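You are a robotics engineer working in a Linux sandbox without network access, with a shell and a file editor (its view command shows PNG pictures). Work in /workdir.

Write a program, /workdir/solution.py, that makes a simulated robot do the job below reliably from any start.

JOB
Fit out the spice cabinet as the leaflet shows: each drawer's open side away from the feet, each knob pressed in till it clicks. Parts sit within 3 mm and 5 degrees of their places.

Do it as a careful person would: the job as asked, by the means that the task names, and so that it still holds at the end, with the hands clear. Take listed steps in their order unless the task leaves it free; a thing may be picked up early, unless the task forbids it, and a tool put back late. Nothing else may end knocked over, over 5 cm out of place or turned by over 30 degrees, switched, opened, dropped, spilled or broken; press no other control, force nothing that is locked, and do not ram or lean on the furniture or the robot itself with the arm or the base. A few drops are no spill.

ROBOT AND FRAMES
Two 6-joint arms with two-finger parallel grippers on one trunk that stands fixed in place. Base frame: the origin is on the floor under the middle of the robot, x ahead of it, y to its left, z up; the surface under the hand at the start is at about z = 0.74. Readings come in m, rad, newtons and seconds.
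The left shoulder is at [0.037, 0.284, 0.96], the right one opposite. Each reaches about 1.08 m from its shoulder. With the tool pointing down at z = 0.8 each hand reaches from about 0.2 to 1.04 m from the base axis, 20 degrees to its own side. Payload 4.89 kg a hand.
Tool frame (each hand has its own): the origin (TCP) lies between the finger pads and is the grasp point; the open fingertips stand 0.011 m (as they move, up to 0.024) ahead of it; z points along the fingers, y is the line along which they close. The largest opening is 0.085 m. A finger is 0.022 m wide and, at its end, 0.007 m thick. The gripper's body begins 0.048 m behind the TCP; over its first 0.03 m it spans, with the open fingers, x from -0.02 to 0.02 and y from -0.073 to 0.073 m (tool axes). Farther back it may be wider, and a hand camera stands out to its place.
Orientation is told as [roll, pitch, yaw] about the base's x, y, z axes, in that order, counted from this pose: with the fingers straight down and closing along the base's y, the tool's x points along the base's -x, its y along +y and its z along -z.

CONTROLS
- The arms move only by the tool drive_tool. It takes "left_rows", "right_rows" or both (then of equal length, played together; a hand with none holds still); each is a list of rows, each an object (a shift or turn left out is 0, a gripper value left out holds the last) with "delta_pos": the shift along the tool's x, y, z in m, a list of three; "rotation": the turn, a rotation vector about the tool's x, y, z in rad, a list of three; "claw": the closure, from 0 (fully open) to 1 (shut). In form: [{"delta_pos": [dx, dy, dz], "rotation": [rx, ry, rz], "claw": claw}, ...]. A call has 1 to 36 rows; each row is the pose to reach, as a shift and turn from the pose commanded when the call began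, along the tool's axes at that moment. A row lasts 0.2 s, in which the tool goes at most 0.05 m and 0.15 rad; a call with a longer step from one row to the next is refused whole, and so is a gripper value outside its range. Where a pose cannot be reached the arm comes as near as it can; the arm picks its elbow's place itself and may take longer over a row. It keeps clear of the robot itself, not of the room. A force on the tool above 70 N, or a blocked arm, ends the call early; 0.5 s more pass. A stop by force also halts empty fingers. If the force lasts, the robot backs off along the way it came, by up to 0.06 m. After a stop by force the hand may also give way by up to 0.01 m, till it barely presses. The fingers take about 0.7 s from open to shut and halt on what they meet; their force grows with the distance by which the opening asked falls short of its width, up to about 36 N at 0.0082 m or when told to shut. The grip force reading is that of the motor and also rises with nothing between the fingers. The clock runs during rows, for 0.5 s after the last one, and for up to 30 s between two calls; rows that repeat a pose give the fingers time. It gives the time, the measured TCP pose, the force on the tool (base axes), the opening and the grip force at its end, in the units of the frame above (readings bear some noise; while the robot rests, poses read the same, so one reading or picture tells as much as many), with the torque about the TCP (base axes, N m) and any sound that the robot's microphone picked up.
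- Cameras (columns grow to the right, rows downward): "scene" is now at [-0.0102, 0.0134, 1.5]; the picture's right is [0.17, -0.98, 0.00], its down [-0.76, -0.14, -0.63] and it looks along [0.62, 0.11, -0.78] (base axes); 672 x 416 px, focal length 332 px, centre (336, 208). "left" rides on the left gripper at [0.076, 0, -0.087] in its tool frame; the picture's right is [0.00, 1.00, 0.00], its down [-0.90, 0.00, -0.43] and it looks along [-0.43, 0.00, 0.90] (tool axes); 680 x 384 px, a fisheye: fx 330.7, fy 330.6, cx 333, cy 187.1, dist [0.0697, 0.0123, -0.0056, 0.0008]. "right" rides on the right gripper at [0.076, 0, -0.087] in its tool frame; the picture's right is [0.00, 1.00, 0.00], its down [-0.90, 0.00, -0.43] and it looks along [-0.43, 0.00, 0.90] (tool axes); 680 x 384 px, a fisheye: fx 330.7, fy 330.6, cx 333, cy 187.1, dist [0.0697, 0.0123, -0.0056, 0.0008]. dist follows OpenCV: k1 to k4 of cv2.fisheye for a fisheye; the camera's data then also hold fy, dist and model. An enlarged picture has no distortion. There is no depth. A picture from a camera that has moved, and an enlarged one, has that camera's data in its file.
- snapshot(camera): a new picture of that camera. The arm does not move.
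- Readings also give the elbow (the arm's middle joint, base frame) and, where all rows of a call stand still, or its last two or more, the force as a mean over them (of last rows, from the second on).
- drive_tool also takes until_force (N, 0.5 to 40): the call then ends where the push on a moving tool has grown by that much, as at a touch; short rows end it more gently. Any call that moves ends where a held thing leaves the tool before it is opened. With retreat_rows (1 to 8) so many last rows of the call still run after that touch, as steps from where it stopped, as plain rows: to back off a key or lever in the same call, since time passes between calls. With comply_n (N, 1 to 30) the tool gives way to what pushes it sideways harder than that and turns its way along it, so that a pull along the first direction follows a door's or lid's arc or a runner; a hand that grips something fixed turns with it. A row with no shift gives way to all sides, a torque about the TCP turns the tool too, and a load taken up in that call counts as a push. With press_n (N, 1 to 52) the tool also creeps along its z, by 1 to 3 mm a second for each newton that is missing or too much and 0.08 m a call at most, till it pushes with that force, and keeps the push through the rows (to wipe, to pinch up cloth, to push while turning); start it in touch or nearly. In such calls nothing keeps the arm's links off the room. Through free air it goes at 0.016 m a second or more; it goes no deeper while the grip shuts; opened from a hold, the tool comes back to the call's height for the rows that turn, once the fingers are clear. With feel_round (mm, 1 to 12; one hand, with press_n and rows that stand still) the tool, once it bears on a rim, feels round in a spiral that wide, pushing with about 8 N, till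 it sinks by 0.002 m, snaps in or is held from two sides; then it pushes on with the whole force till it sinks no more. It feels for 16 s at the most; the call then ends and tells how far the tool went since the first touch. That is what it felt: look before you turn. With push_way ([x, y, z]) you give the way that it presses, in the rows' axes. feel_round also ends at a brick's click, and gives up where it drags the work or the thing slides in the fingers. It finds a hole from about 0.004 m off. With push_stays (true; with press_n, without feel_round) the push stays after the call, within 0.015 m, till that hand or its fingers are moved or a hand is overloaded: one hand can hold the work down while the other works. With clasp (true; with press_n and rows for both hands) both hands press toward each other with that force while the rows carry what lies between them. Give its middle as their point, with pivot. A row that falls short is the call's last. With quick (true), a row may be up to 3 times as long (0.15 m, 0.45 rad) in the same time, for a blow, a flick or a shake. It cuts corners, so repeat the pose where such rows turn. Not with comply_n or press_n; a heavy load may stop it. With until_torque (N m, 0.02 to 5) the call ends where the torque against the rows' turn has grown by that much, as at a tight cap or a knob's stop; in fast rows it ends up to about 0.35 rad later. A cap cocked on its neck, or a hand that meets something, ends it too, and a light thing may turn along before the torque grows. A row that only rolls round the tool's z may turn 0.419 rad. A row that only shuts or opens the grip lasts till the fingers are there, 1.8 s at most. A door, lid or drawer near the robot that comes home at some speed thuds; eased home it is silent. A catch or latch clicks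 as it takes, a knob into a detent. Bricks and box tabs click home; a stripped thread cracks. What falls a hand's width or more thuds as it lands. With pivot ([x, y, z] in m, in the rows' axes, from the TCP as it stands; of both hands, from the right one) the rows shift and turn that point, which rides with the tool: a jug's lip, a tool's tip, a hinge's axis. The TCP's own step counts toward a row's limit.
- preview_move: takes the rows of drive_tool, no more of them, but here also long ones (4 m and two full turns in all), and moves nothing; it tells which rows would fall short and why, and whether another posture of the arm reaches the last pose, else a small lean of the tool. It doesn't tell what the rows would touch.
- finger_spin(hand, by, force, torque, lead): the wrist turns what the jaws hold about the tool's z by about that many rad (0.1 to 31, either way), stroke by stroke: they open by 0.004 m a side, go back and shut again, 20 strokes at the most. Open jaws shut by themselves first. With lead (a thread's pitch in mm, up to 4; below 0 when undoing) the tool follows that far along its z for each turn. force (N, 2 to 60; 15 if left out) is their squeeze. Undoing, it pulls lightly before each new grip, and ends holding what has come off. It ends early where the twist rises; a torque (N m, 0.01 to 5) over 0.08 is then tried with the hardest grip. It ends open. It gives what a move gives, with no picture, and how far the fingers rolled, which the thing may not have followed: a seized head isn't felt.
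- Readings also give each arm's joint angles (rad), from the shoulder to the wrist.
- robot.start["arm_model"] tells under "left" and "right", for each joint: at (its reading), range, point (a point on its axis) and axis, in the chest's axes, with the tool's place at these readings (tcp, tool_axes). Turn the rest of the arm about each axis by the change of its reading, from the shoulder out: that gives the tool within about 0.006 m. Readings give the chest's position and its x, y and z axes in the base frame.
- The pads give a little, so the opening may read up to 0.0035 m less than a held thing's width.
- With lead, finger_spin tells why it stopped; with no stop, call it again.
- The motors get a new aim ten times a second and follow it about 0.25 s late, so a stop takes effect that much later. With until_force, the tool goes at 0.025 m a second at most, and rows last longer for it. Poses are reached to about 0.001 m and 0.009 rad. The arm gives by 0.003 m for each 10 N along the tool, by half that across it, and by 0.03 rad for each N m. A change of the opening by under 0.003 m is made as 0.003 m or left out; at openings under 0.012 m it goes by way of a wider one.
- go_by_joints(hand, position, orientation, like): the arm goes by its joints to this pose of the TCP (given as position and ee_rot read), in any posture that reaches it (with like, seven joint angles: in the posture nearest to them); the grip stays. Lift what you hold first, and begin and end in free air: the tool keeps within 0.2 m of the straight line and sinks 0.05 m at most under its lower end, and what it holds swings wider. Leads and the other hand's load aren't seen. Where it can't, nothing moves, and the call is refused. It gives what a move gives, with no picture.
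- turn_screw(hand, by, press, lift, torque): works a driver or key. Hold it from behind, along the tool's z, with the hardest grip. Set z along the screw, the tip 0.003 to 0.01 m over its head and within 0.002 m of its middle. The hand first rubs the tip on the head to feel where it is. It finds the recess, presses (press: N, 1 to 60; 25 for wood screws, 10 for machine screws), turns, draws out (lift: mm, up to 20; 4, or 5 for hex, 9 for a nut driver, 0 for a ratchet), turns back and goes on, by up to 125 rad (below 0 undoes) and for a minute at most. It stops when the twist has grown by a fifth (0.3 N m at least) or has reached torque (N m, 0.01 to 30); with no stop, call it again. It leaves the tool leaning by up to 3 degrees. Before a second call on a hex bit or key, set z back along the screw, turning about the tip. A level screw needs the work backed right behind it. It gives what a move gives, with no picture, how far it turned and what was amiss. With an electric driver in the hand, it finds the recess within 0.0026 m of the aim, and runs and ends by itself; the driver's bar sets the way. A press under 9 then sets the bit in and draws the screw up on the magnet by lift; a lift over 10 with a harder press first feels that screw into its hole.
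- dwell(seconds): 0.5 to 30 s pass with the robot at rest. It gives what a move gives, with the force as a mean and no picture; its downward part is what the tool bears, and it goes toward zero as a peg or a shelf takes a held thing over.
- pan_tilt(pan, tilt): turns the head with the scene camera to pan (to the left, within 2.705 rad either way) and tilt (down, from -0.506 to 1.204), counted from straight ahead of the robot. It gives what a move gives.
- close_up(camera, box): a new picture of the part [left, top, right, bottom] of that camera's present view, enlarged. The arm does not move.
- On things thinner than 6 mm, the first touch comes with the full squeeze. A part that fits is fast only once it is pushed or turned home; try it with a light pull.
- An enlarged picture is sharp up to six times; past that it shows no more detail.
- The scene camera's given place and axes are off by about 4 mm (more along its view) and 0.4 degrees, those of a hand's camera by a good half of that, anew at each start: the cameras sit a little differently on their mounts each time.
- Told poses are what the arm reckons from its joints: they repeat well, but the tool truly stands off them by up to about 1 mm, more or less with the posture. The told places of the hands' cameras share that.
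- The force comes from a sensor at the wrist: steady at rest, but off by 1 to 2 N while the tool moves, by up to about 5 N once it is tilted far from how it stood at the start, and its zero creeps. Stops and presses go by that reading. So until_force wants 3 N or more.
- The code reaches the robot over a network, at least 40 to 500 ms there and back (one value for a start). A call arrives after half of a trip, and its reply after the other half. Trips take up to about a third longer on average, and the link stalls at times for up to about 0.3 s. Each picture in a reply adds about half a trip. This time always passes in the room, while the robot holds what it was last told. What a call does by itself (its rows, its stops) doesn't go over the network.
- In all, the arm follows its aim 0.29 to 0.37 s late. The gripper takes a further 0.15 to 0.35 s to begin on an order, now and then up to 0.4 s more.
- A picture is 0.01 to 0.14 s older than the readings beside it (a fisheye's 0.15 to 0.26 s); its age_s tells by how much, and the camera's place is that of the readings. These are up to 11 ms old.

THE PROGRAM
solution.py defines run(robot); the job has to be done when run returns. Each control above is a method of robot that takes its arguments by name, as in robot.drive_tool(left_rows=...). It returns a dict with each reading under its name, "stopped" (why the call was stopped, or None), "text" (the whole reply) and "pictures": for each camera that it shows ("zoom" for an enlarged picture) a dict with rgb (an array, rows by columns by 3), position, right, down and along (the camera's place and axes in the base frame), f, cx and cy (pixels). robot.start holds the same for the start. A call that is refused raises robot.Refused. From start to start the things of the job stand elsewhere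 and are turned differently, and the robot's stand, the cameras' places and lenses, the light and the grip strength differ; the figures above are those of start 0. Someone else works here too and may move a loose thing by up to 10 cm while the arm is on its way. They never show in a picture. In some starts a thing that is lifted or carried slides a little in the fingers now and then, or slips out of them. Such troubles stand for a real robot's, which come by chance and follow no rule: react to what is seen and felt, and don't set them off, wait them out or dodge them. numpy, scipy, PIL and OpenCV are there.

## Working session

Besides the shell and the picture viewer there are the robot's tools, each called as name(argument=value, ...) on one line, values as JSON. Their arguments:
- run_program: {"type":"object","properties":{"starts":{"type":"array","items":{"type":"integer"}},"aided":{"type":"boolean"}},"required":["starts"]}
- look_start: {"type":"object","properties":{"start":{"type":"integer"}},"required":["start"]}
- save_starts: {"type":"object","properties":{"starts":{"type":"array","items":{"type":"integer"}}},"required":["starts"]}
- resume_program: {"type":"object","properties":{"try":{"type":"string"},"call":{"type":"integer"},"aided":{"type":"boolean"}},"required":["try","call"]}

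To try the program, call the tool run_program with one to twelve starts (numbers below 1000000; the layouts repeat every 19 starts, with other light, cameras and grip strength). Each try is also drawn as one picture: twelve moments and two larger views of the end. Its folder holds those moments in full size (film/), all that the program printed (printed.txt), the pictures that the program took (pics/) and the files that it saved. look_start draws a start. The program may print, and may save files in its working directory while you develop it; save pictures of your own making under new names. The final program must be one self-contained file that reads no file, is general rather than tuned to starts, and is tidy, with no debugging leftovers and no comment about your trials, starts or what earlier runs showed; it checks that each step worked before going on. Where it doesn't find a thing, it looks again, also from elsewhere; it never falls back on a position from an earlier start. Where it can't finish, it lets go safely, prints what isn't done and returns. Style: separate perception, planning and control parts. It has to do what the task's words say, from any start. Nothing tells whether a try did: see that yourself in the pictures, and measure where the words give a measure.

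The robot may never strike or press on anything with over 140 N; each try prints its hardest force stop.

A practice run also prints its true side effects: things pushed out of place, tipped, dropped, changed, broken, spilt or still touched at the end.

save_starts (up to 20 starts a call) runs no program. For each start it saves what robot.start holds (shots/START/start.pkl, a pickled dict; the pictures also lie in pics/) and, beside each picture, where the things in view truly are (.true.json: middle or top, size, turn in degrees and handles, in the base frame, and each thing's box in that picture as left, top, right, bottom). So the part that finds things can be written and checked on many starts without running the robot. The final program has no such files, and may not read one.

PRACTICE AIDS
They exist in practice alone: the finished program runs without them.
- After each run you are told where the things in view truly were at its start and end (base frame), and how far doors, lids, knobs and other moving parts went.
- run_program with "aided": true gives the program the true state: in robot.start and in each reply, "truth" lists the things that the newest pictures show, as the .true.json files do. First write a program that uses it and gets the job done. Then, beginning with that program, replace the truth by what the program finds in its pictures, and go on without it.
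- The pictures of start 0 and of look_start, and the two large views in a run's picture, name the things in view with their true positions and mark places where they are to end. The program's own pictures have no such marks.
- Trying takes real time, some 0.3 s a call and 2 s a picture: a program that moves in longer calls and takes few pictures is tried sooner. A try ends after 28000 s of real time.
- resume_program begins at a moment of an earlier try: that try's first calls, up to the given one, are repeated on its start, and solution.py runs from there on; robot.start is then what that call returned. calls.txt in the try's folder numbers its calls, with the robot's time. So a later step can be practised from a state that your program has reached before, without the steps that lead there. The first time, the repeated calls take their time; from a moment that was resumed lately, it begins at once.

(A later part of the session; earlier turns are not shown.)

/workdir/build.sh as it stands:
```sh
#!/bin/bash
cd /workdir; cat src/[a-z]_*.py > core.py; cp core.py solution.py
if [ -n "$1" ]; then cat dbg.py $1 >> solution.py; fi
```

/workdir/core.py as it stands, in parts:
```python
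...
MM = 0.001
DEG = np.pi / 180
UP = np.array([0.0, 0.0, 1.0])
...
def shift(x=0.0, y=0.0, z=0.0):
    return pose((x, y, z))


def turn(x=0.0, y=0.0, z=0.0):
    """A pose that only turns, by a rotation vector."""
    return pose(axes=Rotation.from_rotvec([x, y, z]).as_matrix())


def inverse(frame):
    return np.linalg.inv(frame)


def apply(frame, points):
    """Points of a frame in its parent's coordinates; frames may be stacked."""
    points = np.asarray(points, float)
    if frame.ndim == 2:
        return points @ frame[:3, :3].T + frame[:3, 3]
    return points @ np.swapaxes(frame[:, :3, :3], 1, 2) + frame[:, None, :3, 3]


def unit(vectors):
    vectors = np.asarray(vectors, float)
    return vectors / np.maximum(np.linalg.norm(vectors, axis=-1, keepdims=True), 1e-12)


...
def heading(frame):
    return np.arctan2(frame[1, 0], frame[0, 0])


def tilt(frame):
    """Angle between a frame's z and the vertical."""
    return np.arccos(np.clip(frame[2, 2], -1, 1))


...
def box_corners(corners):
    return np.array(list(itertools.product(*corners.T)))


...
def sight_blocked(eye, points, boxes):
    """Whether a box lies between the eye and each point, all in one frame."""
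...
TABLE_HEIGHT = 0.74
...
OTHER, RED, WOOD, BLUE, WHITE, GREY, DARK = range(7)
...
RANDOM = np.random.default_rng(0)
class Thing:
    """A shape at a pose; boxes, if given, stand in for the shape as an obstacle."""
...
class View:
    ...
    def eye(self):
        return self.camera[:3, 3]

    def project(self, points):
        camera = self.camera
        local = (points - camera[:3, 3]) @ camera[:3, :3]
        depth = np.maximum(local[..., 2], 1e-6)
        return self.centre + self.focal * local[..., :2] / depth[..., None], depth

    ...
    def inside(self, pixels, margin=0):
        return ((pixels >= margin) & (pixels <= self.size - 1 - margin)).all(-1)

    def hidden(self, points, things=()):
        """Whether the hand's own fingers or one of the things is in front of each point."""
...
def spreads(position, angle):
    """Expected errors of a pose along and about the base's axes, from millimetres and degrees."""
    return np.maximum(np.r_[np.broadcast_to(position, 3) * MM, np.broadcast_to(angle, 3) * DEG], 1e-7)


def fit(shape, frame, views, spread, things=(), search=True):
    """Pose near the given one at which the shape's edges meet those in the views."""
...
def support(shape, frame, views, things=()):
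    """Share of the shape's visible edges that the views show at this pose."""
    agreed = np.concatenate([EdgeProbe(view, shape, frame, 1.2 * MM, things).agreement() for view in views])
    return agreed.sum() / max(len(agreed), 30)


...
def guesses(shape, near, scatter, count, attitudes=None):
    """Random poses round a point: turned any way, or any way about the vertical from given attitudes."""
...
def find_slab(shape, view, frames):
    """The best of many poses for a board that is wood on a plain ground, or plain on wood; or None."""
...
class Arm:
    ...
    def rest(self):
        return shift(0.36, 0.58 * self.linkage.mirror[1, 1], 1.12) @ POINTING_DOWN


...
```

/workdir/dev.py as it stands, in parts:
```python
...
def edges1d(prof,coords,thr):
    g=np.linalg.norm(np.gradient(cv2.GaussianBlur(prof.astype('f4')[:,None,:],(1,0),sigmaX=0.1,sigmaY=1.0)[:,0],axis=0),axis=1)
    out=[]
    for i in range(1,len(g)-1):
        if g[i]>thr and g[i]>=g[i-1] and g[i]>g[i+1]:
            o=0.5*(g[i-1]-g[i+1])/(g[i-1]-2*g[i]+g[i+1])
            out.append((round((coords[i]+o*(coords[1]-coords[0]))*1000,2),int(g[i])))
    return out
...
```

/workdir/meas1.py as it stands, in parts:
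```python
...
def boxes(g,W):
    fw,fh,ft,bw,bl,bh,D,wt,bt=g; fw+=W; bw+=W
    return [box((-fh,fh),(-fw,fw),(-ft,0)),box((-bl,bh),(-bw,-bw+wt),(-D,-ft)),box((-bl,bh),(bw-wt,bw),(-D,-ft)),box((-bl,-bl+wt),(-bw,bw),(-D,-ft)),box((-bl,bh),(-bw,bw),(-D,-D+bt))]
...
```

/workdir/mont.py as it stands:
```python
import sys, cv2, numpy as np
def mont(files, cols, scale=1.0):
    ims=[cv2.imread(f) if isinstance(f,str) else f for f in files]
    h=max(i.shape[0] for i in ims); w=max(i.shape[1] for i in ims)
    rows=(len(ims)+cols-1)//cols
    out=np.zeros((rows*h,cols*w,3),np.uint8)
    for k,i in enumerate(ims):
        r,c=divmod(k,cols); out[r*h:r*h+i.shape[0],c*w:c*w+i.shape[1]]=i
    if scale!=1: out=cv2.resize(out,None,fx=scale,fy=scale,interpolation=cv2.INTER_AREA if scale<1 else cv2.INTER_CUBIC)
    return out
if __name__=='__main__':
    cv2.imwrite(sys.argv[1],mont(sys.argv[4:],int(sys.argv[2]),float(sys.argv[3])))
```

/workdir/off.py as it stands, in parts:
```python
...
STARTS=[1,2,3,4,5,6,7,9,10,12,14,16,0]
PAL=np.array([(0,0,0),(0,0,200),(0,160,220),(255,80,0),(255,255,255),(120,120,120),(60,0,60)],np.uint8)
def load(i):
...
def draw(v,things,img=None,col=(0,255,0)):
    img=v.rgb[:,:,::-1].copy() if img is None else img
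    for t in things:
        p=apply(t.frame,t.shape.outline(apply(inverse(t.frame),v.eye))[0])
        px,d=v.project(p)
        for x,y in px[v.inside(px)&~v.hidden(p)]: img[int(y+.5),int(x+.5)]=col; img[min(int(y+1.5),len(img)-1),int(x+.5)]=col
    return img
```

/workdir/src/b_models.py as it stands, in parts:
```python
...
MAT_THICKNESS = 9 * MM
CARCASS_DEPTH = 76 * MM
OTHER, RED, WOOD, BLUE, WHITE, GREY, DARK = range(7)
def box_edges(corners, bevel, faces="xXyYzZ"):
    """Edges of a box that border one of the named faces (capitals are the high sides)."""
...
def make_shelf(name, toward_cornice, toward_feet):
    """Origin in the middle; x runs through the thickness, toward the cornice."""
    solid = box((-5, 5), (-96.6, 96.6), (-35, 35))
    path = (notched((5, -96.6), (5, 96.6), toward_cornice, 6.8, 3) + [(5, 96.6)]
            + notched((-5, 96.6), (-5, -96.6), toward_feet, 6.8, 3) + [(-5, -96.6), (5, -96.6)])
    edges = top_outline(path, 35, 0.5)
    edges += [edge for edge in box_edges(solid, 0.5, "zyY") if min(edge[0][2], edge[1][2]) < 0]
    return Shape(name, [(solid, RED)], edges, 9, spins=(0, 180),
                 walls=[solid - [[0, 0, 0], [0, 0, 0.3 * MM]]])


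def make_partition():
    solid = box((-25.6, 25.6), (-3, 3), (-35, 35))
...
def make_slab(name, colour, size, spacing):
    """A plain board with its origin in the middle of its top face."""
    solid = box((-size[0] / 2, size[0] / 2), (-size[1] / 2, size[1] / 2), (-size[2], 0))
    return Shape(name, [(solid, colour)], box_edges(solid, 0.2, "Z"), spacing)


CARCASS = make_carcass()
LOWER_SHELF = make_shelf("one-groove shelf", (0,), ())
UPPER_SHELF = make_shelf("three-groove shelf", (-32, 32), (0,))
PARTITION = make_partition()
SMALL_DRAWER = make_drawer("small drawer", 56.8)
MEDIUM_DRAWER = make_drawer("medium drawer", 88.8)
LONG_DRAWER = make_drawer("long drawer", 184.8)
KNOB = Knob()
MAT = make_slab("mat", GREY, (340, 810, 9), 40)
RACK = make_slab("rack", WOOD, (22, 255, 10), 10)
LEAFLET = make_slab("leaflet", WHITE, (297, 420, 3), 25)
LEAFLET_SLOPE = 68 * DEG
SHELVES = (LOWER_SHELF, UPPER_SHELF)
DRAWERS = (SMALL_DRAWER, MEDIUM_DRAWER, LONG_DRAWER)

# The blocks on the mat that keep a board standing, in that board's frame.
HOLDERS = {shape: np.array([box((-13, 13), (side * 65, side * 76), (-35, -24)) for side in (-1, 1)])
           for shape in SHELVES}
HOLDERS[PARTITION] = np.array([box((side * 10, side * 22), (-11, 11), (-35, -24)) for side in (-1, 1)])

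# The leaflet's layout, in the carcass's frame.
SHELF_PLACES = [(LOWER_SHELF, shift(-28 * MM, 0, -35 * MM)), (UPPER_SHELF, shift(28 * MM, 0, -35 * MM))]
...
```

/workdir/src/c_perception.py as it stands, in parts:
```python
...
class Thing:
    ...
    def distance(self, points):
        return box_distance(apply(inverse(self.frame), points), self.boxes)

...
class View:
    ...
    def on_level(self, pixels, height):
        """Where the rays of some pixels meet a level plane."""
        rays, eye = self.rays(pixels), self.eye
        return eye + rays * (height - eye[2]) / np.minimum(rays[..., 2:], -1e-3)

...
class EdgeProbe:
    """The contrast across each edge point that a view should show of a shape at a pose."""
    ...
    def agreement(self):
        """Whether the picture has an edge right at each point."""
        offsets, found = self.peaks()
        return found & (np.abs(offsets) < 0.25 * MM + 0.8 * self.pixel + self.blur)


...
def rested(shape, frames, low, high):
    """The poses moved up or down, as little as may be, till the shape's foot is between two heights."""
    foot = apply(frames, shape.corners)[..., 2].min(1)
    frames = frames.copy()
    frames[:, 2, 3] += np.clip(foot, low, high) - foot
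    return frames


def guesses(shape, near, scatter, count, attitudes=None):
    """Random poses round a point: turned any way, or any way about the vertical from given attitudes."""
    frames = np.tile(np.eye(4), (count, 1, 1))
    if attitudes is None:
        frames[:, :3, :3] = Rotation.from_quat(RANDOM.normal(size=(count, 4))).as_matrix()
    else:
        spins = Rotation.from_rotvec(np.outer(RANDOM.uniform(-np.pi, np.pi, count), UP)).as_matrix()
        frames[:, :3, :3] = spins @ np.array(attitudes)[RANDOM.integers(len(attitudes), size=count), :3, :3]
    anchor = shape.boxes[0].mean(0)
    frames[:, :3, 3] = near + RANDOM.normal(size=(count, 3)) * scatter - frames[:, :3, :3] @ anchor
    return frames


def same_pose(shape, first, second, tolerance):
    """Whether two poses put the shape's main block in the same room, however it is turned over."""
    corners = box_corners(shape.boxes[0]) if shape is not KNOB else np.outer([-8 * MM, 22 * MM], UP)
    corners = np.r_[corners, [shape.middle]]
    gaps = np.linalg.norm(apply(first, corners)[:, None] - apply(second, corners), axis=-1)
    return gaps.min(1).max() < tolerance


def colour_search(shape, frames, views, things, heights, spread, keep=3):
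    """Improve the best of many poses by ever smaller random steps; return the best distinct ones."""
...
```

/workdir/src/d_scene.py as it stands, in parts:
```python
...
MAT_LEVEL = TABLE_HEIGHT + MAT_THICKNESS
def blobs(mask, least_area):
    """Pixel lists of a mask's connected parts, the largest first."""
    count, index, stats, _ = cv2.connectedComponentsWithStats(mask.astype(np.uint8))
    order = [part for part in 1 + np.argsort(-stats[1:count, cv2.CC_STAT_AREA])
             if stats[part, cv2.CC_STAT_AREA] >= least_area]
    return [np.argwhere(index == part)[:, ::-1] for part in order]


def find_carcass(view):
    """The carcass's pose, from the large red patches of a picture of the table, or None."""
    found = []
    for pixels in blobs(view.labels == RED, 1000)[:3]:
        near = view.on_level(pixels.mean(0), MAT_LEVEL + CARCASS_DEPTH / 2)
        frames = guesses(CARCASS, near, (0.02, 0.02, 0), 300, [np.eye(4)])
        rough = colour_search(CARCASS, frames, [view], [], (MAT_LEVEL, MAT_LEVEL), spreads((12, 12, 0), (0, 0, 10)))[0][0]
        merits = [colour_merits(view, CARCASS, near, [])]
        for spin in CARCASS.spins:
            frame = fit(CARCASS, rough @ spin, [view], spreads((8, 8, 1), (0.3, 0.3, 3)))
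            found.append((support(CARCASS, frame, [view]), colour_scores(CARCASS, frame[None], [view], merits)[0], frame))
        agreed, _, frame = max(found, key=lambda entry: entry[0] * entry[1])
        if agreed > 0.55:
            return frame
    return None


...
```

```bash
cd /workdir && cat > t_meas.py <<'EOF'
from off import *
def rect(v,F,x,y,res):
    xs=np.arange(*x,res); ys=np.arange(*y,res)
    P=apply(F,np.stack(np.meshgrid(xs[::-1],ys[::-1],[0],indexing='ij'),-1)[:,:,0]*MM)
    px,_=v.project(P); im=cv2.remap(v.rgb[:,:,::-1].copy(),px.astype('f4'),None,cv2.INTER_CUBIC)
    im[v.hidden(P)]=0
    im=np.clip(im*1.4,0,255).astype(np.uint8)
    for k in range(int(np.ceil(x[0]/50))*50,x[1],50):
        r=int((xs[-1]-k)/res); im[r,::4]=(0,255,255); cv2.putText(im,str(k),(0,r),0,0.35,(0,255,255))
    for k in range(int(np.ceil(y[0]/50))*50,y[1],50):
        c=int((ys[-1]-k)/res); im[::4,c]=(0,255,255); cv2.putText(im,str(k),(c,10),0,0.35,(0,255,255))
    return im
V,M,tr,C0,C,_=load(2)
O=[v for v in V if v.tag=='over']
F=C@shift(z=-0.076)
a=rect(O[0],F,(-230,200),(100,500),1); b=rect(O[3],F,(-230,200),(-480,-80),1)
S=V[1]
c=rect(S,C@shift(0.25,0,-0.085)@turn(y=-68*DEG),(-60,370),(-300,220),1)
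cv2.imwrite('tmp/m.png',np.hstack([a,b,c]))
# scans
from dev import edges1d
def scan(v,F,x,y):
    xs=np.arange(*x,0.2); ys=np.arange(*y,0.2)
    P=apply(F,np.stack(np.meshgrid(xs,ys,[0],indexing='ij'),-1)[:,:,0]*MM)
    im=cv2.remap(v.rgb,v.project(P)[0].astype('f4'),None,cv2.INTER_CUBIC)
    e=edges1d(im.mean(1),xs/1000,1) if len(xs)>len(ys) else edges1d(im.mean(0),ys/1000,1)
    return [float(a) for a,b in e]
for i in (2,3,7,10):
    V,M,tr,C0,C,_=load(i); O=[v for v in V if v.tag=='over']; F=C@shift(z=-0.076)
    print(i,'near',scan(O[3],F,(-220,-160),(-400,-392)),'far',scan(O[4],F,(130,180),(-400,-392)),'right',scan(O[3],F,(-90,-80),(-440,-390)),'left',scan(O[1],F,(135,140),(380,440)),
      'rack x',scan(O[3],F@shift(z=.01),(-150,-90),(-300,-296)),'y',scan(O[3],F@shift(z=.01),(-128,-126),(-420,-100)))
EOF
python3 t_meas.py
```

```text
2 near [-219.86, -217.51, -211.16, -209.83, -208.48, -201.06, -195.84, -191.25, -177.63, -174.36, -173.33] far [154.31, 155.88, 157.17, 160.41] right [-423.5, -420.5, -418.92, -417.8] left [419.95, 421.18, 423.27, 426.34] rack x [-140.04, -136.86, -134.75, -132.11, -131.06, -129.84, -128.44, -124.67, -123.39, -121.01, -114.54, -111.21, -108.87, -107.86, -106.43, -105.45, -104.51, -103.83, -101.25, -93.86] y [-418.54, -416.85, -415.88, -414.33, -403.28, -401.51, -399.92, -398.88, -366.32, -138.94, -136.49, -135.22, -125.36]
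3 near [-219.59, -218.24, -216.99, -215.44, -213.81, -211.75, -210.51, -197.19, -189.66, -184.53, -182.21, -179.74, -178.78, -176.63, -174.03, -172.83] far [154.49, 155.71, 157.71, 159.8] right [-420.37, -418.92, -417.78] left [392.46, 393.63, 395.73, 399.52, 400.98, 418.45, 419.98, 423.63, 427.03, 429.19, 430.23, 431.82] rack x [-142.08, -140.68, -139.79, -138.58, -136.51, -134.07, -131.5, -130.66, -129.66, -127.46, -124.54, -122.4, -111.9, -110.03, -108.52, -107.49, -105.96, -104.38, -103.12, -99.95, -96.42, -90.82] y [-416.63, -415.67, -410.43, -403.38, -401.31, -399.82, -398.76, -394.3, -366.15, -343.18, -342.06, -336.11, -322.69, -321.28, -318.75, -308.73, -303.38, -301.1, -265.8, -236.37, -226.56, -222.11, -214.33, -212.83, -189.08, -186.25, -181.62, -177.58, -171.52, -165.37, -163.99, -147.11, -146.01, -143.13, -141.03, -140.09, -138.79, -136.83, -133.78, -131.16, -128.43, -120.85, -104.55, -103.15]
7 near [-219.56, -212.45, -199.0, -189.89, -185.79, -181.59, -180.66, -178.71, -175.93] far [154.32, 156.46, 158.33, 160.55, 177.25] right [-437.76, -437.0, -434.0, -431.77, -430.07, -428.92, -425.79, -420.36] left [419.32] rack x [-140.43, -137.22, -132.02, -126.5, -125.85, -124.43, -117.14, -116.48, -113.41, -112.62, -111.74, -109.72, -108.14, -104.73, -102.19, -99.89, -97.39, -93.35] y [-417.25, -413.52, -411.09, -407.84, -407.16, -406.15, -403.75, -403.25, -400.88, -396.94, -391.84, -386.93, -367.55, -366.44, -343.4, -342.32, -335.54, -321.79, -320.63, -295.59, -294.65, -289.28, -247.56, -237.74, -236.69, -232.89, -231.32, -228.92, -227.28, -206.74, -200.64, -199.74, -198.39, -193.64, -180.5, -177.22, -166.5, -164.93, -157.33, -151.21, -149.75, -148.62, -142.34, -139.08, -136.49, -125.55, -120.63, -119.44, -117.18]
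10 near [-219.24, -211.5, -201.83, -198.0, -185.96, -180.15, -179.24, -178.31, -176.56, -174.99, -173.83] far [152.81, 154.09, 155.63, 157.4, 158.85] right [-424.62, -422.43, -421.55, -419.61] left [382.51, 419.31, 422.43, 424.32, 426.18, 429.33] rack x [-149.34, -147.81, -146.59, -143.87, -142.07, -140.27, -138.79, -135.53, -131.29, -129.7, -125.83, -122.51, -116.42, -112.28, -110.66, -109.1, -108.0, -106.31, -104.61, -101.64, -101.02, -100.29, -99.4, -98.65, -94.1, -93.16, -92.64, -90.93] y [-419.13, -418.55, -417.45, -416.43, -414.81, -407.93, -406.68, -403.78, -403.07, -401.42, -400.28, -398.64, -394.97, -389.74, -385.73, -380.23, -373.54, -369.61, -362.72, -350.68, -349.14, -344.17, -342.37, -339.49, -337.81, -331.32, -329.53, -327.79, -326.84, -324.56, -323.24, -321.83, -316.59, -310.13, -292.34, -287.98, -283.44, -274.8, -254.84, -239.7, -238.29, -227.29, -221.15, -217.48, -187.31, -186.43, -182.72, -180.4, -172.7, -160.57, -150.41, -139.14, -138.08, -136.88, -135.64, -133.32, -132.03, -119.54, -113.54, -102.62, -101.42]
```

View /workdir/tmp/m.png

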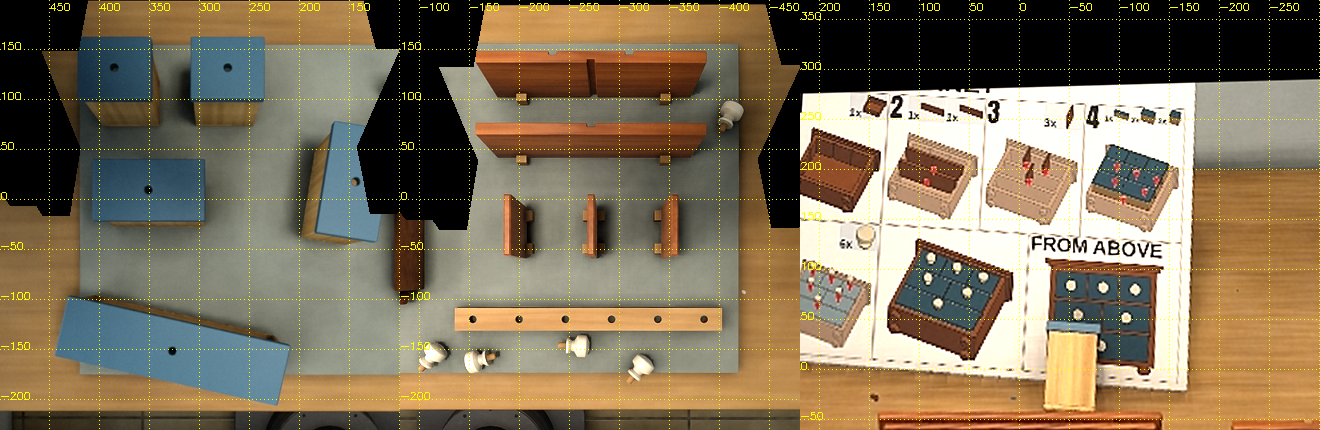

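```bash
cd /workdir && sed -i 's/(340, 810, 9), 40/(330, 840, 9), 40/; s/(22, 255, 10), 10/(22, 265, 10), 10/' src/b_models.py && ./build.sh && cat > t_leaf.py <<'EOF'
from off import *
ims=[]
for i in (2,7,9,14):
    V,M,tr,C0,C,_=load(i)
    n=15000
    fr=guesses(LEAFLET,np.zeros(3),0,n,[np.eye(4)])
    fr=np.array([C@shift(x,y,-0.085)@turn(z=a)@turn(y=-LEAFLET_SLOPE)@shift(0.1485) for x,y,a in RANDOM.uniform((0.12,-0.4,-0.5),(0.5,0.4,0.5),(n,3))])
    F=find_slab(LEAFLET,V[0],fr)
    Vs=[V[0],V[1]]+[v for v in V if v.tag!='table' and v.hand!='scene']
    res=[]
    for H in (290,297,305,315,325,335):
        for W in (400,410,420,430,440):
            S=make_slab('l',WHITE,(H,W,1),25)
            G=fit(S,F@shift((H-297)*MM/2),Vs[:2],spreads((6,6,3),(0.5,3,2)))
            G=fit(S,G,Vs,spreads(2,0.7),search=False)
            res.append((support(S,G,Vs),H,W,G))
    res.sort(key=lambda r:-r[0])
    for s,H,W,G in res[:3]:
        foot=apply(inverse(C)@G,[-H*MM/2,0,0]); print(i,round(s,2),H,W,np.round(foot*1000,1),round(tilt(G)/DEG,1),round(heading(G)/DEG,1))
    ims.append(draw(V[0],[Thing(LEAFLET,F)],draw(V[0],[Thing(make_slab('l',WHITE,(res[0][1],res[0][2],1),25),res[0][3])],col=(0,0,255)))[0:230,200:500])
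cv2.imwrite('tmp/m.png',mont(ims,4,1.1))
EOF
python3 t_leaf.py
```

```text
2 0.79 335 420 [236.5  47.2 -79.1] 60.7 -6.0
2 0.78 290 420 [236.4  47.2 -79. ] 60.7 -6.0
2 0.77 325 420 [236.5  47.2 -79.1] 60.7 -6.0
7 0.89 305 420 [241.6  10.8 -79.9] 60.8 2.1
7 0.89 315 420 [241.6  10.8 -79.9] 60.8 2.1
7 0.89 325 420 [241.6  10.8 -79.9] 60.8 2.1
9 0.81 305 430 [244.4  17.3 -85.5] 58.9 -3.5
9 0.78 305 420 [239.7  13.7 -81. ] 63.6 -4.5
9 0.74 305 410 [239.2   8.2 -80.9] 67.1 -4.2
14 0.82 325 420 [226.2   8.8 -79.7] 61.0 -0.9
14 0.81 335 420 [226.2   8.9 -79.7] 61.0 -0.9
14 0.81 290 420 [225.7   9.  -79.1] 60.8 -0.9
```

View /workdir/tmp/m.png

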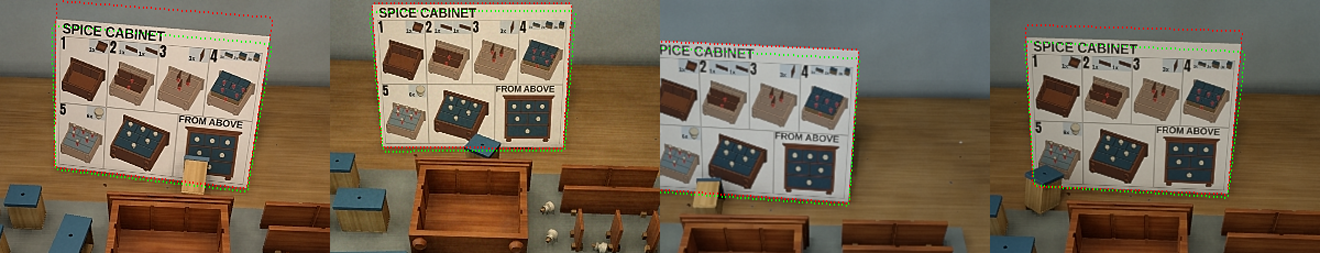

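```bash
cd /workdir && python3 - <<'EOF'
p='src/b_models.py'; s=open(p).read()
s=s.replace("LEAFLET_SLOPE = 68 * DEG\n","LEAFLET_ON_STAND = shift(z=5.5 * MM) @ turn(y=-61 * DEG) @ shift(148.5 * MM)\n")
s=s.replace('''    edges += [edge for edge in box_edges(solid, 0.5, "zyY") if min(edge[0][2], edge[1][2]) < 0]
''','''    edges += [edge for edge in box_edges(solid, 0.5, "zyY") if min(edge[0][2], edge[1][2]) < 0]
    for face, grooves in ((1, toward_cornice), (-1, toward_feet)):
        for middle, side in itertools.product(grooves, (-1, 1)):
            ends = np.array([(5 * face, middle + 3.4 * side, z) for z in (-35, 35)]) * MM
            edges.append((*ends, np.array([face, 0, 0]), np.array([0, -side, 0]), 0.3 * MM))
''')
s=s.replace('''DRAWERS = (SMALL_DRAWER, MEDIUM_DRAWER, LONG_DRAWER)
''','''DRAWERS = (SMALL_DRAWER, MEDIUM_DRAWER, LONG_DRAWER)
KIT = {LOWER_SHELF: 1, UPPER_SHELF: 1, PARTITION: 3, LONG_DRAWER: 1, MEDIUM_DRAWER: 2, SMALL_DRAWER: 3, KNOB: 6}

# The ways in which a part can rest on a level top, upright first.
RESTS = {shape: [np.eye(4), turn(x=np.pi), turn(y=np.pi / 2), turn(y=-np.pi / 2), turn(x=np.pi / 2), turn(x=-np.pi / 2)]
         for shape in KIT}
RESTS[KNOB] = [turn(y=93 * DEG), np.eye(4), turn(y=np.pi)]
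''')
s=s.replace("# The ways in which a part can rest on a level top, upright first.","# The ways in which a part can rest on a level top, the most usual one first.")
open(p,'w').write(s)
EOF
cat >> src/d_scene.py <<'EOF'


def find_fixtures(carcass, wide, views):
    """The mat under the carcass, the leaflet behind it and the knobs' rack, as far as they are found."""
    found = []
    for shape, stand, low, high, tolerance in (
            (MAT, shift(z=MAT_THICKNESS), (-0.1, -0.25, -0.2), (0.1, 0.25, 0.2), spreads((3, 3, 0.3), (0.1, 0.1, 0.5))),
            (LEAFLET, LEAFLET_ON_STAND, (0.12, -0.4, -0.5), (0.5, 0.4, 0.5), spreads((5, 5, 1), (0.3, 0.5, 1.5))),
            (RACK, shift(z=MAT_THICKNESS + 10 * MM), (-0.2, -0.4, -0.2), (0.2, 0.4, 0.2),
             spreads((3, 5, 0.3), (0.1, 0.1, 1)))):
        x, y, angle = RANDOM.uniform(low, high, (15000, 3)).T
        frames = np.tile(np.eye(4), (len(x), 1, 1))
        frames[:, :3, :3] = Rotation.from_rotvec(np.outer(angle, UP)).as_matrix()
        frames[:, :3, 3] = np.c_[x, y, np.full(len(x), -CARCASS_DEPTH - MAT_THICKNESS)]
        frame = find_slab(shape, wide, carcass.frame @ frames @ stand)
        if frame is not None:
            found.append(Thing(shape, fit(shape, frame, [wide] + views, tolerance, [carcass])))
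    return found


# ---- Finding the parts ----------------------------------------------------------------

def covered(view, things, grown=0.0):
    """Mask of the pixels in which the things, grown by a length, appear."""
    mask = np.zeros(view.size[::-1], np.uint8)
    for thing in things:
        for low, high in thing.boxes:
            pixels, depth = view.project(apply(thing.frame, box_corners(np.array([low - grown, high + grown]))))
            if depth.min() > 0.01:
                cv2.fillConvexPoly(mask, cv2.convexHull(pixels.clip(-9000, 9000).astype(np.int32)), 1)
    return mask > 0


def share_seen(thing, view, things):
    """How much of a thing's near side is in a picture and not hidden."""
    points, normals = apply(thing.frame, thing.shape.points), thing.shape.normals @ thing.frame[:3, :3].T
    weights = np.maximum((unit(view.eye - points) * normals).sum(1), 0) * thing.shape.areas
    return weights @ (view.inside(view.project(points)[0]) & ~view.hidden(points, things)) / weights.sum()


def colour_share(thing, views, things):
    """How much of what should show of a thing's main block has its colour."""
    shape, agreed, total = thing.shape, 0.0, 1e-9
    main = shape.colours == shape.colour
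    points, normals = apply(thing.frame, shape.points[main]), shape.normals[main] @ thing.frame[:3, :3].T
    for view in views:
        pixels = view.project(points)[0]
        seen = view.inside(pixels) & ~view.hidden(points, things)
        if shape in DRAWERS:
            seen &= ~sight_blocked(apply(inverse(thing.frame), view.eye), shape.points[main], shape.boxes[1:] * 0.99)
        labels = view.labels[tuple(pixels[seen].round().astype(int).T[::-1])]
        weights = (np.maximum((unit(view.eye - points) * normals).sum(1), 0) * shape.areas[main])[seen]
        agreed += weights @ (labels == shape.colour)
        total += weights @ (labels != DARK)
    return agreed / total


def hollowness(thing, views, things):
    """How much darker than their rims the two long sides of a drawer look inside: open side first."""
    half = thing.shape.boxes[1][1, 1]
    depths = np.linspace(-64, -20, 8) * MM
    rim = [(y, z) for y in (-half + 2 * MM, half - 2 * MM) for z in depths]
    inner = [(y, z) for y in (-half + 7 * MM, half - 7 * MM) for z in depths]
    results = []
    for side in (1, -1):
        rim_points, inner_points = (apply(thing.frame, [(side * 22.4 * MM, y, z) for y, z in part])
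                                    for part in (rim, inner))
        drops = []
        for view in views:
            eye = apply(inverse(thing.frame), view.eye)
            (rim_pixels, depth), (inner_pixels, _) = view.project(rim_points), view.project(inner_points)
            seen = (view.inside(rim_pixels) & view.inside(inner_pixels) & ~view.hidden(rim_points, things)
                    & ~view.hidden(inner_points, things) & (depth / view.focal < 1.1 * MM)
                    & (side * unit(eye - thing.shape.middle - [side * 22.4 * MM, 0, 0])[0] > 0.25))
            bright, dark = (view.contrast[(*pixels[seen].round().astype(int).T[::-1], 0)]
                            for pixels in (rim_pixels, inner_pixels))
            drops += list(bright - dark)
        results.append(np.mean(drops) if len(drops) >= 6 else None)
    return results
EOF
./build.sh; cat > t_fix.py <<'EOF'
from off import *
for i in STARTS:
    V,M,tr,C0,C,_=load(i); t=time.time()
    car=Thing(CARCASS,C); O=[v for v in V if v.tag=='over']
    F=find_fixtures(car,V[0],[V[1]]+O)
    print(i,*[f"{f.shape.name} {np.round(apply(inverse(C),f.frame[:3,3])*1000).astype(int)} {heading(f.frame)/DEG:.1f} {support(f.shape,f.frame,[V[1]]+O,[car]):.2f}" for f in F],round(time.time()-t,1))
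    pickle.dump([(f.shape.name,f.frame) for f in F],open(f'tmp/fix{i}.pkl','wb'))
    D=[]
    for x in tr:
        if 'drawer' in x['name'] and x['tilt']==0:
            sh={'s':SMALL_DRAWER,'m':MEDIUM_DRAWER,'l':LONG_DRAWER}[x['name'][0]]
            D.append(Thing(sh,fit(sh,shift(*x['centre'])@shift(z=0.0385)@turn(z=(x['yaw']+90)*DEG),O,spreads(1,0.5))))
    s=''
    for d in D:
        o=[e for e in D if e is not d]+[car]
        for vs in (O,[V[1]]):
            s+=' '+'/'.join('  - ' if h is None else '%.2f'%h for h in hollowness(d,vs,o))
        s+=' s%.2f c%.2f |'%(support(d.shape,d.frame,O,o),colour_share(d,O,o))
    print('   ',s.replace('   - /  - ',''))
EOF
python3 t_fix.py
```

```text
1 mat [-10   0 -76] 0.0 0.84 leaflet [308 -54  51] -2.7 0.91 rack [-119 -269  -66] 0.0 0.84 1.2
       - /-0.00 s0.96 c0.99 |   - /-0.01 s1.00 c0.93 |   - /-0.01 s0.87 c0.99 | 0.74/-0.03 s0.89 c0.99 | 0.75/  -  s0.86 c0.99 |
2 mat [-10   0 -76] 0.0 0.81 leaflet [308  40  50] -5.9 0.87 rack [-119 -270  -66] -0.0 0.91 1.0
       - /-0.01 s0.89 c0.98 |   - /-0.02 s0.85 c0.98 | 0.78/  -  s0.95 c0.99 | 0.45/-0.11 s0.86 c0.95 | 0.64/  -  s0.93 c0.98 |
3 mat [-10   0 -76] 0.0 0.83 leaflet [307  85  49] -4.1 0.71 rack [-120 -271  -65] -0.0 0.96 1.0
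       - /-0.01 s0.95 c0.99 |   - /-0.05 s0.92 c0.90 |   - /-0.05 s0.78 c0.96 | 0.78/  -  s0.91 c0.99 | 0.63/-0.09 s0.88 c0.96 | 0.84/  -  s0.85 c0.99 |
4 mat [-10   0 -76] -0.0 0.79 leaflet [303  20  50] 2.0 0.93 rack [-120 -270  -65] 0.0 0.88 1.0
       - /-0.01 s0.84 c0.98 |   - /-0.02 s0.94 c0.78 | 0.75/  -  s0.88 c0.98 | s0.86 c0.88 | 0.63/  -  s0.78 c0.98 |
5 mat [-10   0 -76] -0.0 0.88 leaflet [310 -26  50] -0.7 0.96 rack [-120 -269  -64] 0.0 0.93 1.1
       - /-0.01 s0.91 c0.98 |   - /-0.01 s0.95 c0.80 | s0.89 c0.98 | 0.74/  -  s0.93 c0.99 | 1.04/  -  s0.90 c0.98 | 0.89/  -  s0.84 c0.87 |
6 mat [-10   0 -76] 0.1 0.73 leaflet [292  -9  50] 0.1 0.84 rack [-119 -268  -65] -0.0 0.95 1.2
     s0.70 c0.97 |   - /-0.04 s0.81 c0.99 | s0.91 c0.99 | 0.43/  -  s0.75 c0.95 | s0.85 c0.99 |
7 mat [-10   0 -76] -0.0 0.79 leaflet [314  13  50] 2.2 0.94 rack [-121 -269  -64] 0.1 0.77 1.0
     0.43/  -  s0.86 c0.98 |   - /-0.04 s0.89 c0.99 |   - /0.10 s0.74 c0.97 | 0.72/  -  s0.85 c0.99 | 0.86/  -  s0.84 c0.98 | s0.82 c0.98 |
9 mat [-10  -1 -76] -0.1 0.80 leaflet [310   9  49] -4.3 0.85 rack [-120 -269  -64] -0.2 0.94 1.1
       - /-0.01 s0.85 c0.98 | 0.03/  -  s0.83 c0.98 | 0.52/  -  s0.86 c0.99 | 0.67/  -  s0.80 c0.98 |   - /-0.01 s0.89 c0.98 |
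10 mat [-10   0 -76] -0.0 0.84 leaflet [295 -86  50] -1.2 0.80 rack [-120 -268  -65] -0.1 0.92 1.1
       - /-0.02 s0.94 c0.98 |   - /-0.03 s0.99 c0.99 | 0.70/  -  s0.96 c0.97 | s0.98 c0.96 |   - /0.02 s0.93 c0.99 |
12 mat [-10   0 -76] -0.1 0.84 leaflet [311  70  50] -1.7 0.94 rack [-120 -272  -65] 0.1 0.97 1.1
       - /-0.01 s0.90 c0.99 |   - /-0.00 s0.98 c0.93 | 0.74/  -  s0.98 c0.99 | 0.11/-0.05 s0.87 c0.97 |   - /-0.01 s0.94 c0.98 |
14 mat [-10   0 -76] -0.1 0.82 leaflet [298   7  49] -0.7 0.85 rack [-120 -268  -65] -0.1 0.97 1.0
       - /-0.03 s0.90 c0.99 |   - /-0.02 s0.96 c1.00 | 0.58/  -  s0.88 c0.99 | 0.67/-0.10 s0.89 c0.98 | s0.97 c0.99 |
16 mat [-10   0 -76] -0.0 0.79 leaflet [295 -46  49] 5.8 0.97 rack [-119 -270  -66] -0.0 0.95 1.0
       - /-0.02 s0.84 c0.99 |   - /-0.01 s0.92 c1.00 | s0.87 c0.98 | 0.67/-0.01 s0.86 c0.98 | s0.86 c0.99 |
0 mat [-10   0 -76] 0.0 0.82 leaflet [314 -38  51] 2.1 0.96 rack [-120 -269  -65] 0.1 0.94 1.0
       - /-0.01 s0.87 c0.99 |   - /-0.02 s0.94 c0.93 |   - /-0.10 s0.93 c0.97 |   - /-0.11 s0.87 c0.98 |   - /-0.00 s0.99 c1.00 |
```

```bash
cd /workdir && python3 - <<'EOF'
p='src/c_perception.py'; s=open(p).read()
a=s.index("def guesses("); b=s.index("def same_pose(")
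s=s[:a]+'''def guesses(shape, view, pixel, heights, count, attitude=None):
    """Random poses at which the main block covers a pixel, turned any way or about the vertical only."""
    frames = np.tile(np.eye(4), (count, 1, 1))
    if attitude is None:
        frames[:, :3, :3] = Rotation.from_quat(RANDOM.normal(size=(count, 4))).as_matrix()
    else:
        spins = Rotation.from_rotvec(np.outer(RANDOM.uniform(-np.pi, np.pi, count), UP))
        frames[:, :3, :3] = spins.as_matrix() @ attitude[:3, :3]
    foot = RANDOM.uniform(*heights, count)
    frames = rested(shape, frames, foot, foot)
    low, high = shape.boxes[0]
    anchors = apply(frames, ((low + high) / 2 + RANDOM.uniform(-0.25, 0.25, (count, 3)) * (high - low))[:, None])[:, 0]
    frames[:, :3, 3] += view.on_level(pixel, anchors[:, 2:]) - anchors
    return frames


'''+s[b:]
open(p,'w').write(s)
p='src/d_scene.py'; s=open(p).read()
s=s.replace('''        frames = guesses(CARCASS, near, (0.02, 0.02, 0), 300, [np.eye(4)])
''','''        frames = guesses(CARCASS, view, pixels.mean(0), (MAT_LEVEL, MAT_LEVEL), 300, np.eye(4))
''')
s+='''

def edge_votes(thing, views, things):
    """Number of a thing's edge points that the views show, less the number that they lack."""
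    return sum((2 * EdgeProbe(view, thing.shape, thing.frame, 1.2 * MM, things).agreement() - 1).sum() for view in views)


def settled(thing, views, things, spread):
    """The thing fitted to the views' edges; a knob's frame is spun to keep its y axis level."""
    frame = fit(thing.shape, thing.frame, views, spread, things)
    if thing.shape is KNOB:
        frame = frame @ turn(z=np.arctan2(-frame[2, 1], -frame[2, 0]))
    return Thing(thing.shape, frame)


def plausibility(thing, views, things):
    """From 0 to 1: how well both the colours and the edges bear a thing out."""
    return colour_share(thing, views, things) * np.sqrt(support(thing.shape, thing.frame, views, things))


class Scene:
    """Where the carcass, the things round it, the loose parts and the fitted parts are."""

    def __init__(self, carcass):
        self.carcass = Thing(CARCASS, carcass)
        self.fixtures, self.loose, self.fitted = [], [], []

    def things(self, but=None):
        return [thing for thing in [self.carcass] + self.fixtures + self.fitted + self.loose if thing is not but]

    def screens(self, but=None):
        """The things that may hide a part."""
        return [thing for thing in self.things(but) if thing.shape is not MAT]

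    def missing(self):
        return [shape for shape, count in KIT.items()
                if sum(thing.shape is shape for thing in self.loose + self.fitted) < count]

    def ground(self, point, radius):
        """Lowest and highest level on which something near a point could rest."""
        around = point + np.array([(x, y, 0) for x in (-1, 0, 1) for y in (-1, 0, 1)]) * radius
        levels = np.full(len(around), TABLE_HEIGHT)
        for thing in [self.carcass] + self.fixtures + self.fitted:
            for corners in thing.boxes if thing.shape is not LEAFLET else ():
                local = apply(inverse(thing.frame), around)[:, :2]
                under = ((local >= corners[0, :2]) & (local <= corners[1, :2])).all(1)
                levels[under] = np.maximum(levels[under], apply(thing.frame, corners[1])[2])
        return levels.min(), levels.max()

    def unexplained(self, view, colour):
        """Pixels, one in each patch of a colour that no known thing accounts for, the widest patch first."""
        known = [thing for thing in self.things() if thing.shape.colour == colour or thing.shape is LEAFLET]
        mask = (view.labels == colour) & ~covered(view, known, 3 * MM)
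        depth = cv2.distanceTransform(np.pad(mask, 1).astype(np.uint8), cv2.DIST_L2, 3)[1:-1, 1:-1]
        seeds = []
        for pixels in blobs(mask, 30):
            widths = depth[pixels[:, 1], pixels[:, 0]]
            core = pixels[widths > 0.8 * widths.max()]
            seed = core[np.argmin(np.linalg.norm(core - core.mean(0), axis=1))]
            point = view.on_level(seed, MAT_LEVEL + 0.02)
            size = np.linalg.norm(point - view.eye) / view.focal
            slim, least = (4.5, 130) if colour == WHITE else (2, 200)
            if (widths.max() * size > slim * MM and len(pixels) * size ** 2 > least * MM ** 2
                    and (colour != WHITE or widths.max() * size < 16 * MM)
                    and 0.2 < point[0] < 1.05 and abs(point[1]) < 0.75 and not view.hidden(point[None])[0]):
                seeds.append((widths.max(), seed))
        return [seed for _, seed in sorted(seeds, key=lambda entry: -entry[0])]

    def identify(self, view, pixel, shapes, views):
        """The part, of one of the shapes, that best accounts for a pixel; or None."""
        near = view.on_level(pixel, MAT_LEVEL + 0.02)
        things = self.screens()
        best, best_merit = None, 0
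        for usual in (True, False):
            for shape in shapes:
                heights = self.ground(near, min(shape.radius, 0.03))
                frames = guesses(shape, view, pixel, heights, 400 if usual else 2000, RESTS[shape][0] if usual else None)
                seeing = [other for other in views if other is view
                          or other.inside(other.project(apply(frames, shape.boxes[:1].mean(1)).mean((0, 1)))[0], 10)]
                size = 0.25 * min(shape.radius, 0.03) / MM
                spread = spreads(size, (0, 0, 15) if usual else 15)
                for frame, score in colour_search(shape, frames, seeing, things, heights, spread, 1 if usual else 3):
                    if score > 0.6 * best_merit:
                        thing = settled(Thing(shape, frame), seeing, things, spreads(1.5, 3 if shape is KNOB else 1.5))
                        belief = plausibility(thing, seeing, things)
                        if belief > (0.8 if usual else 0.62) and score * belief ** 2 > best_merit:
                            best, best_merit, sure = thing, score * belief ** 2, belief > 0.88
            if best is not None and sure:
                break
        return best

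    def update(self, views):
        """Check the loose parts that the views show, and look for the missing ones."""
        for thing in list(self.loose):
            others = self.screens(thing)
            seeing = [view for view in views if share_seen(thing, view, others) > 0.6]
            if seeing and plausibility(thing, seeing, others) < 0.75:
                moved = settled(thing, seeing, others, spreads(3, 3))
                if colour_share(moved, seeing, others) > 0.7:
                    thing.frame = moved.frame
                else:
                    self.loose.remove(thing)
        for colour, view in itertools.product((BLUE, RED, WHITE), views):
            tried = []
            while len(tried) < 12:
                shapes = [shape for shape in self.missing() if shape.colour == colour]
                seeds = [seed for seed in self.unexplained(view, colour)
                         if all(np.abs(seed - other).max() > 12 for other in tried)] if shapes else []
                if not seeds:
                    break
                tried.append(seeds[0])
                thing = self.identify(view, seeds[0], shapes, views)
                if thing is not None and all(other.distance(thing.middle) > 0 for other in self.loose + self.fitted):
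                    self.loose.append(thing)
'''
open(p,'w').write(s)
EOF
cat >> off.py <<'EOF'
def scene_of(i,C):
    S=Scene(C); S.fixtures=[Thing({'mat':MAT,'leaflet':LEAFLET,'rack':RACK}[n],f) for n,f in pickle.load(open(f'tmp/fix{i}.pkl','rb'))]
    return S
def compare(S,tr,O):
    out=[]; left=list(S.loose)
    for x in tr:
        key=x['name'].replace('spice ','').replace('peg ','')
        c=np.array(x['centre'])
        cand=[t for t in left if np.linalg.norm(t.middle-c)<0.02]
        if not cand: out.append(f'MISSING {key} {c} tilt {x["tilt"]}'); continue
        t=min(cand,key=lambda t:np.linalg.norm(t.middle-c)); left.remove(t)
        e=(t.middle-c)*1000; o=S.screens(t); vs=[v for v in O if share_seen(t,v,o)>0.3]
        dy=(heading(t.frame)/DEG-x['yaw'])%180-90; tl=tilt(t.frame)/DEG
        if t.shape is not KNOB and 'drawer' not in key: tl=min(tl,180-tl)
        p=plausibility(t,vs,o) if vs else 0
        if key!=t.shape.name or np.abs(e).max()>2.6 or abs(tl-x['tilt'])>(8 if t.shape is KNOB else 3) or (x['tilt']==0 and t.shape is not KNOB and abs(dy)>2) or p<0.72:
            out.append(f'{key}->{t.shape.name} e{np.round(e,1)} tilt {tl:.0f}/{x["tilt"]} dyaw {dy:.0f} p{p:.2f}')
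    for t in left:
        o=S.screens(t); out.append(f'extra {t.shape.name} {np.round(t.middle,3)} tilt {tilt(t.frame)/DEG:.0f} p{plausibility(t,O,o):.2f}')
    return out
EOF
cat > t_det.py <<'EOF'
from off import *
import sys
for i in ([int(a) for a in sys.argv[1:]] or STARTS):
    V,M,tr,C0,C,_=load(i); t=time.time()
    S=scene_of(i,C); O=[v for v in V if v.tag=='over']
    S.update(O)
    print(i,len(S.loose),'%.0fs'%(time.time()-t),' | '.join(compare(S,tr,O)),flush=True)
    cv2.imwrite(f'tmp/det{i}.png',mont([draw(v,S.loose) for v in O],3,0.68))
    cv2.imwrite(f'tmp/lab{i}.png',mont([PAL[v.labels] for v in O],3,0.68))
    pickle.dump([(t.shape.name,t.frame) for t in S.loose],open(f'tmp/loose{i}.pkl','wb'))
EOF
./build.sh; export OMP_NUM_THREADS=1; (python3 t_det.py 1 2 3 > tmp/a.txt 2>&1 & python3 t_det.py 4 5 6 > tmp/b.txt 2>&1; wait); cat tmp/a.txt tmp/b.txt
```

```text
1 17 66s three-groove shelf->one-groove shelf e[ 1.2 -0.8  1. ] tilt 1/0 dyaw 0 p0.77 | MISSING one-groove shelf [ 0.575 -0.175  0.784] tilt 0 | knob->knob e[-2.3 -5.6  4.8] tilt 21/93 dyaw -10 p0.54 | MISSING knob [0.367 0.005 0.76 ] tilt 93 | knob->knob e[ 0.4 -0.4 -4.5] tilt 92/93 dyaw 21 p0.96 | extra three-groove shelf [0.535 0.18  0.78 ] tilt 112 p0.63 | extra knob [ 0.297 -0.146  0.754] tilt 41 p0.72 | extra knob [ 0.456 -0.359  0.753] tilt 35 p0.67
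2 16 59s three-groove shelf->three-groove shelf e[1.  0.6 1.2] tilt 1/0 dyaw 0 p0.69 | MISSING small drawer [ 0.73  -0.049  0.785] tilt 53 | MISSING knob [ 0.36  -0.318  0.76 ] tilt 93 | MISSING knob [0.397 0.02  0.76 ] tilt 93 | knob->knob e[-1.6  6.9  1. ] tilt 15/93 dyaw -49 p0.66 | knob->knob e[ 0.6 -5.4  0.6] tilt 16/93 dyaw 71 p0.73 | MISSING knob [ 0.372 -0.116  0.76 ] tilt 93 | extra knob [0.231 0.5   0.752] tilt 30 p0.66 | extra knob [0.258 0.5   0.753] tilt 32 p0.64 | extra knob [0.201 0.499 0.751] tilt 48 p0.79 | extra knob [ 0.607 -0.405  0.76 ] tilt 93 p0.96
3 17 68s three-groove shelf->one-groove shelf e[ 1.   1.1 -0.2] tilt 1/0 dyaw 0 p0.75 | one-groove shelf->three-groove shelf e[0.9 0.8 0. ] tilt 0/0 dyaw -0 p0.74 | partition->partition e[-1.4  7.4  3.3] tilt 13/0 dyaw 1 p0.63 | MISSING knob [ 0.654 -0.09   0.76 ] tilt 93 | MISSING knob [ 0.483 -0.086  0.76 ] tilt 93 | MISSING knob [ 0.547 -0.092  0.758] tilt 76 | knob->knob e[1.7 1.7 7.4] tilt 95/93 dyaw 21 p0.90 | extra knob [0.355 0.55  0.755] tilt 23 p0.71 | extra knob [0.308 0.551 0.753] tilt 25 p0.65 | extra knob [0.396 0.552 0.754] tilt 29 p0.69 | extra knob [0.774 0.436 0.756] tilt 37 p0.66
4 14 112s three-groove shelf->one-groove shelf e[ 1.   0.2 -1.3] tilt 1/0 dyaw -0 p0.74 | one-groove shelf->three-groove shelf e[ 0.7  0.  -0.8] tilt 0/0 dyaw 0 p0.60 | MISSING partition [ 0.595 -0.205  0.784] tilt 0 | partition->partition e[ 2.9 -0.   1.1] tilt 5/0 dyaw -1 p0.68 | partition->partition e[ 0.8 -0.2 -0.9] tilt 0/0 dyaw -0 p0.69 | knob->knob e[-0.9 -0.2 -6.5] tilt 92/93 dyaw 21 p0.88 | MISSING knob [ 0.606 -0.163  0.76 ] tilt 93 | MISSING knob [ 0.49  -0.174  0.761] tilt 102 | MISSING knob [ 0.555 -0.16   0.76 ] tilt 93 | extra knob [0.404 0.361 0.754] tilt 15 p0.56 | extra knob [ 0.443 -0.317  0.751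] tilt 91 p0.95
5 16 98s partition->partition e[-0.7  0.2  1.1] tilt 1/0 dyaw 0 p0.69 | MISSING small drawer [0.667 0.07  0.778] tilt 0 | medium drawer->small drawer e[ -0.4 -15.1   0.4] tilt 1/0 dyaw -0 p0.83 | knob->knob e[ 0.5  5.4 -2.4] tilt 12/93 dyaw -59 p0.65 | MISSING knob [ 0.442 -0.152  0.76 ] tilt 93 | MISSING knob [ 0.408 -0.237  0.76 ] tilt 93 | knob->knob e[5.5 0.9 1.5] tilt 5/93 dyaw 17 p0.69 | extra medium drawer [0.375 0.313 0.787] tilt 1 p0.88 | extra knob [0.21  0.498 0.752] tilt 29 p0.63 | extra knob [ 0.337 -0.455  0.753] tilt 39 p0.77
6 17 28s small drawer->small drawer e[-0.4  4.2  2. ] tilt 7/0 dyaw -0 p0.85 | long drawer->long drawer e[-0.5  0.3  2.7] tilt 0/0 dyaw 0 p0.92 | MISSING knob [ 0.439 -0.169  0.76 ] tilt 93 | MISSING knob [ 0.489 -0.223  0.76 ] tilt 93 | MISSING knob [ 0.412 -0.236  0.76 ] tilt 93 | MISSING knob [ 0.572 -0.143  0.76 ] tilt 93 | MISSING knob [ 0.726 -0.269  0.76 ] tilt 93 | extra knob [0.334 0.153 0.759] tilt 21 p0.67 | extra knob [0.304 0.498 0.753] tilt 26 p0.68 | extra knob [0.345 0.499 0.752] tilt 43 p0.68 | extra knob [0.465 0.093 0.769] tilt 6 p0.65 | extra knob [0.251 0.499 0.753] tilt 28 p0.77 | extra knob [0.283 0.5   0.752] tilt 32 p0.79
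```

```bash
cd /workdir && python3 mont.py tmp/m.png 1 0.8 tmp/det2.png tmp/lab2.png
```

```text
(no output)
```

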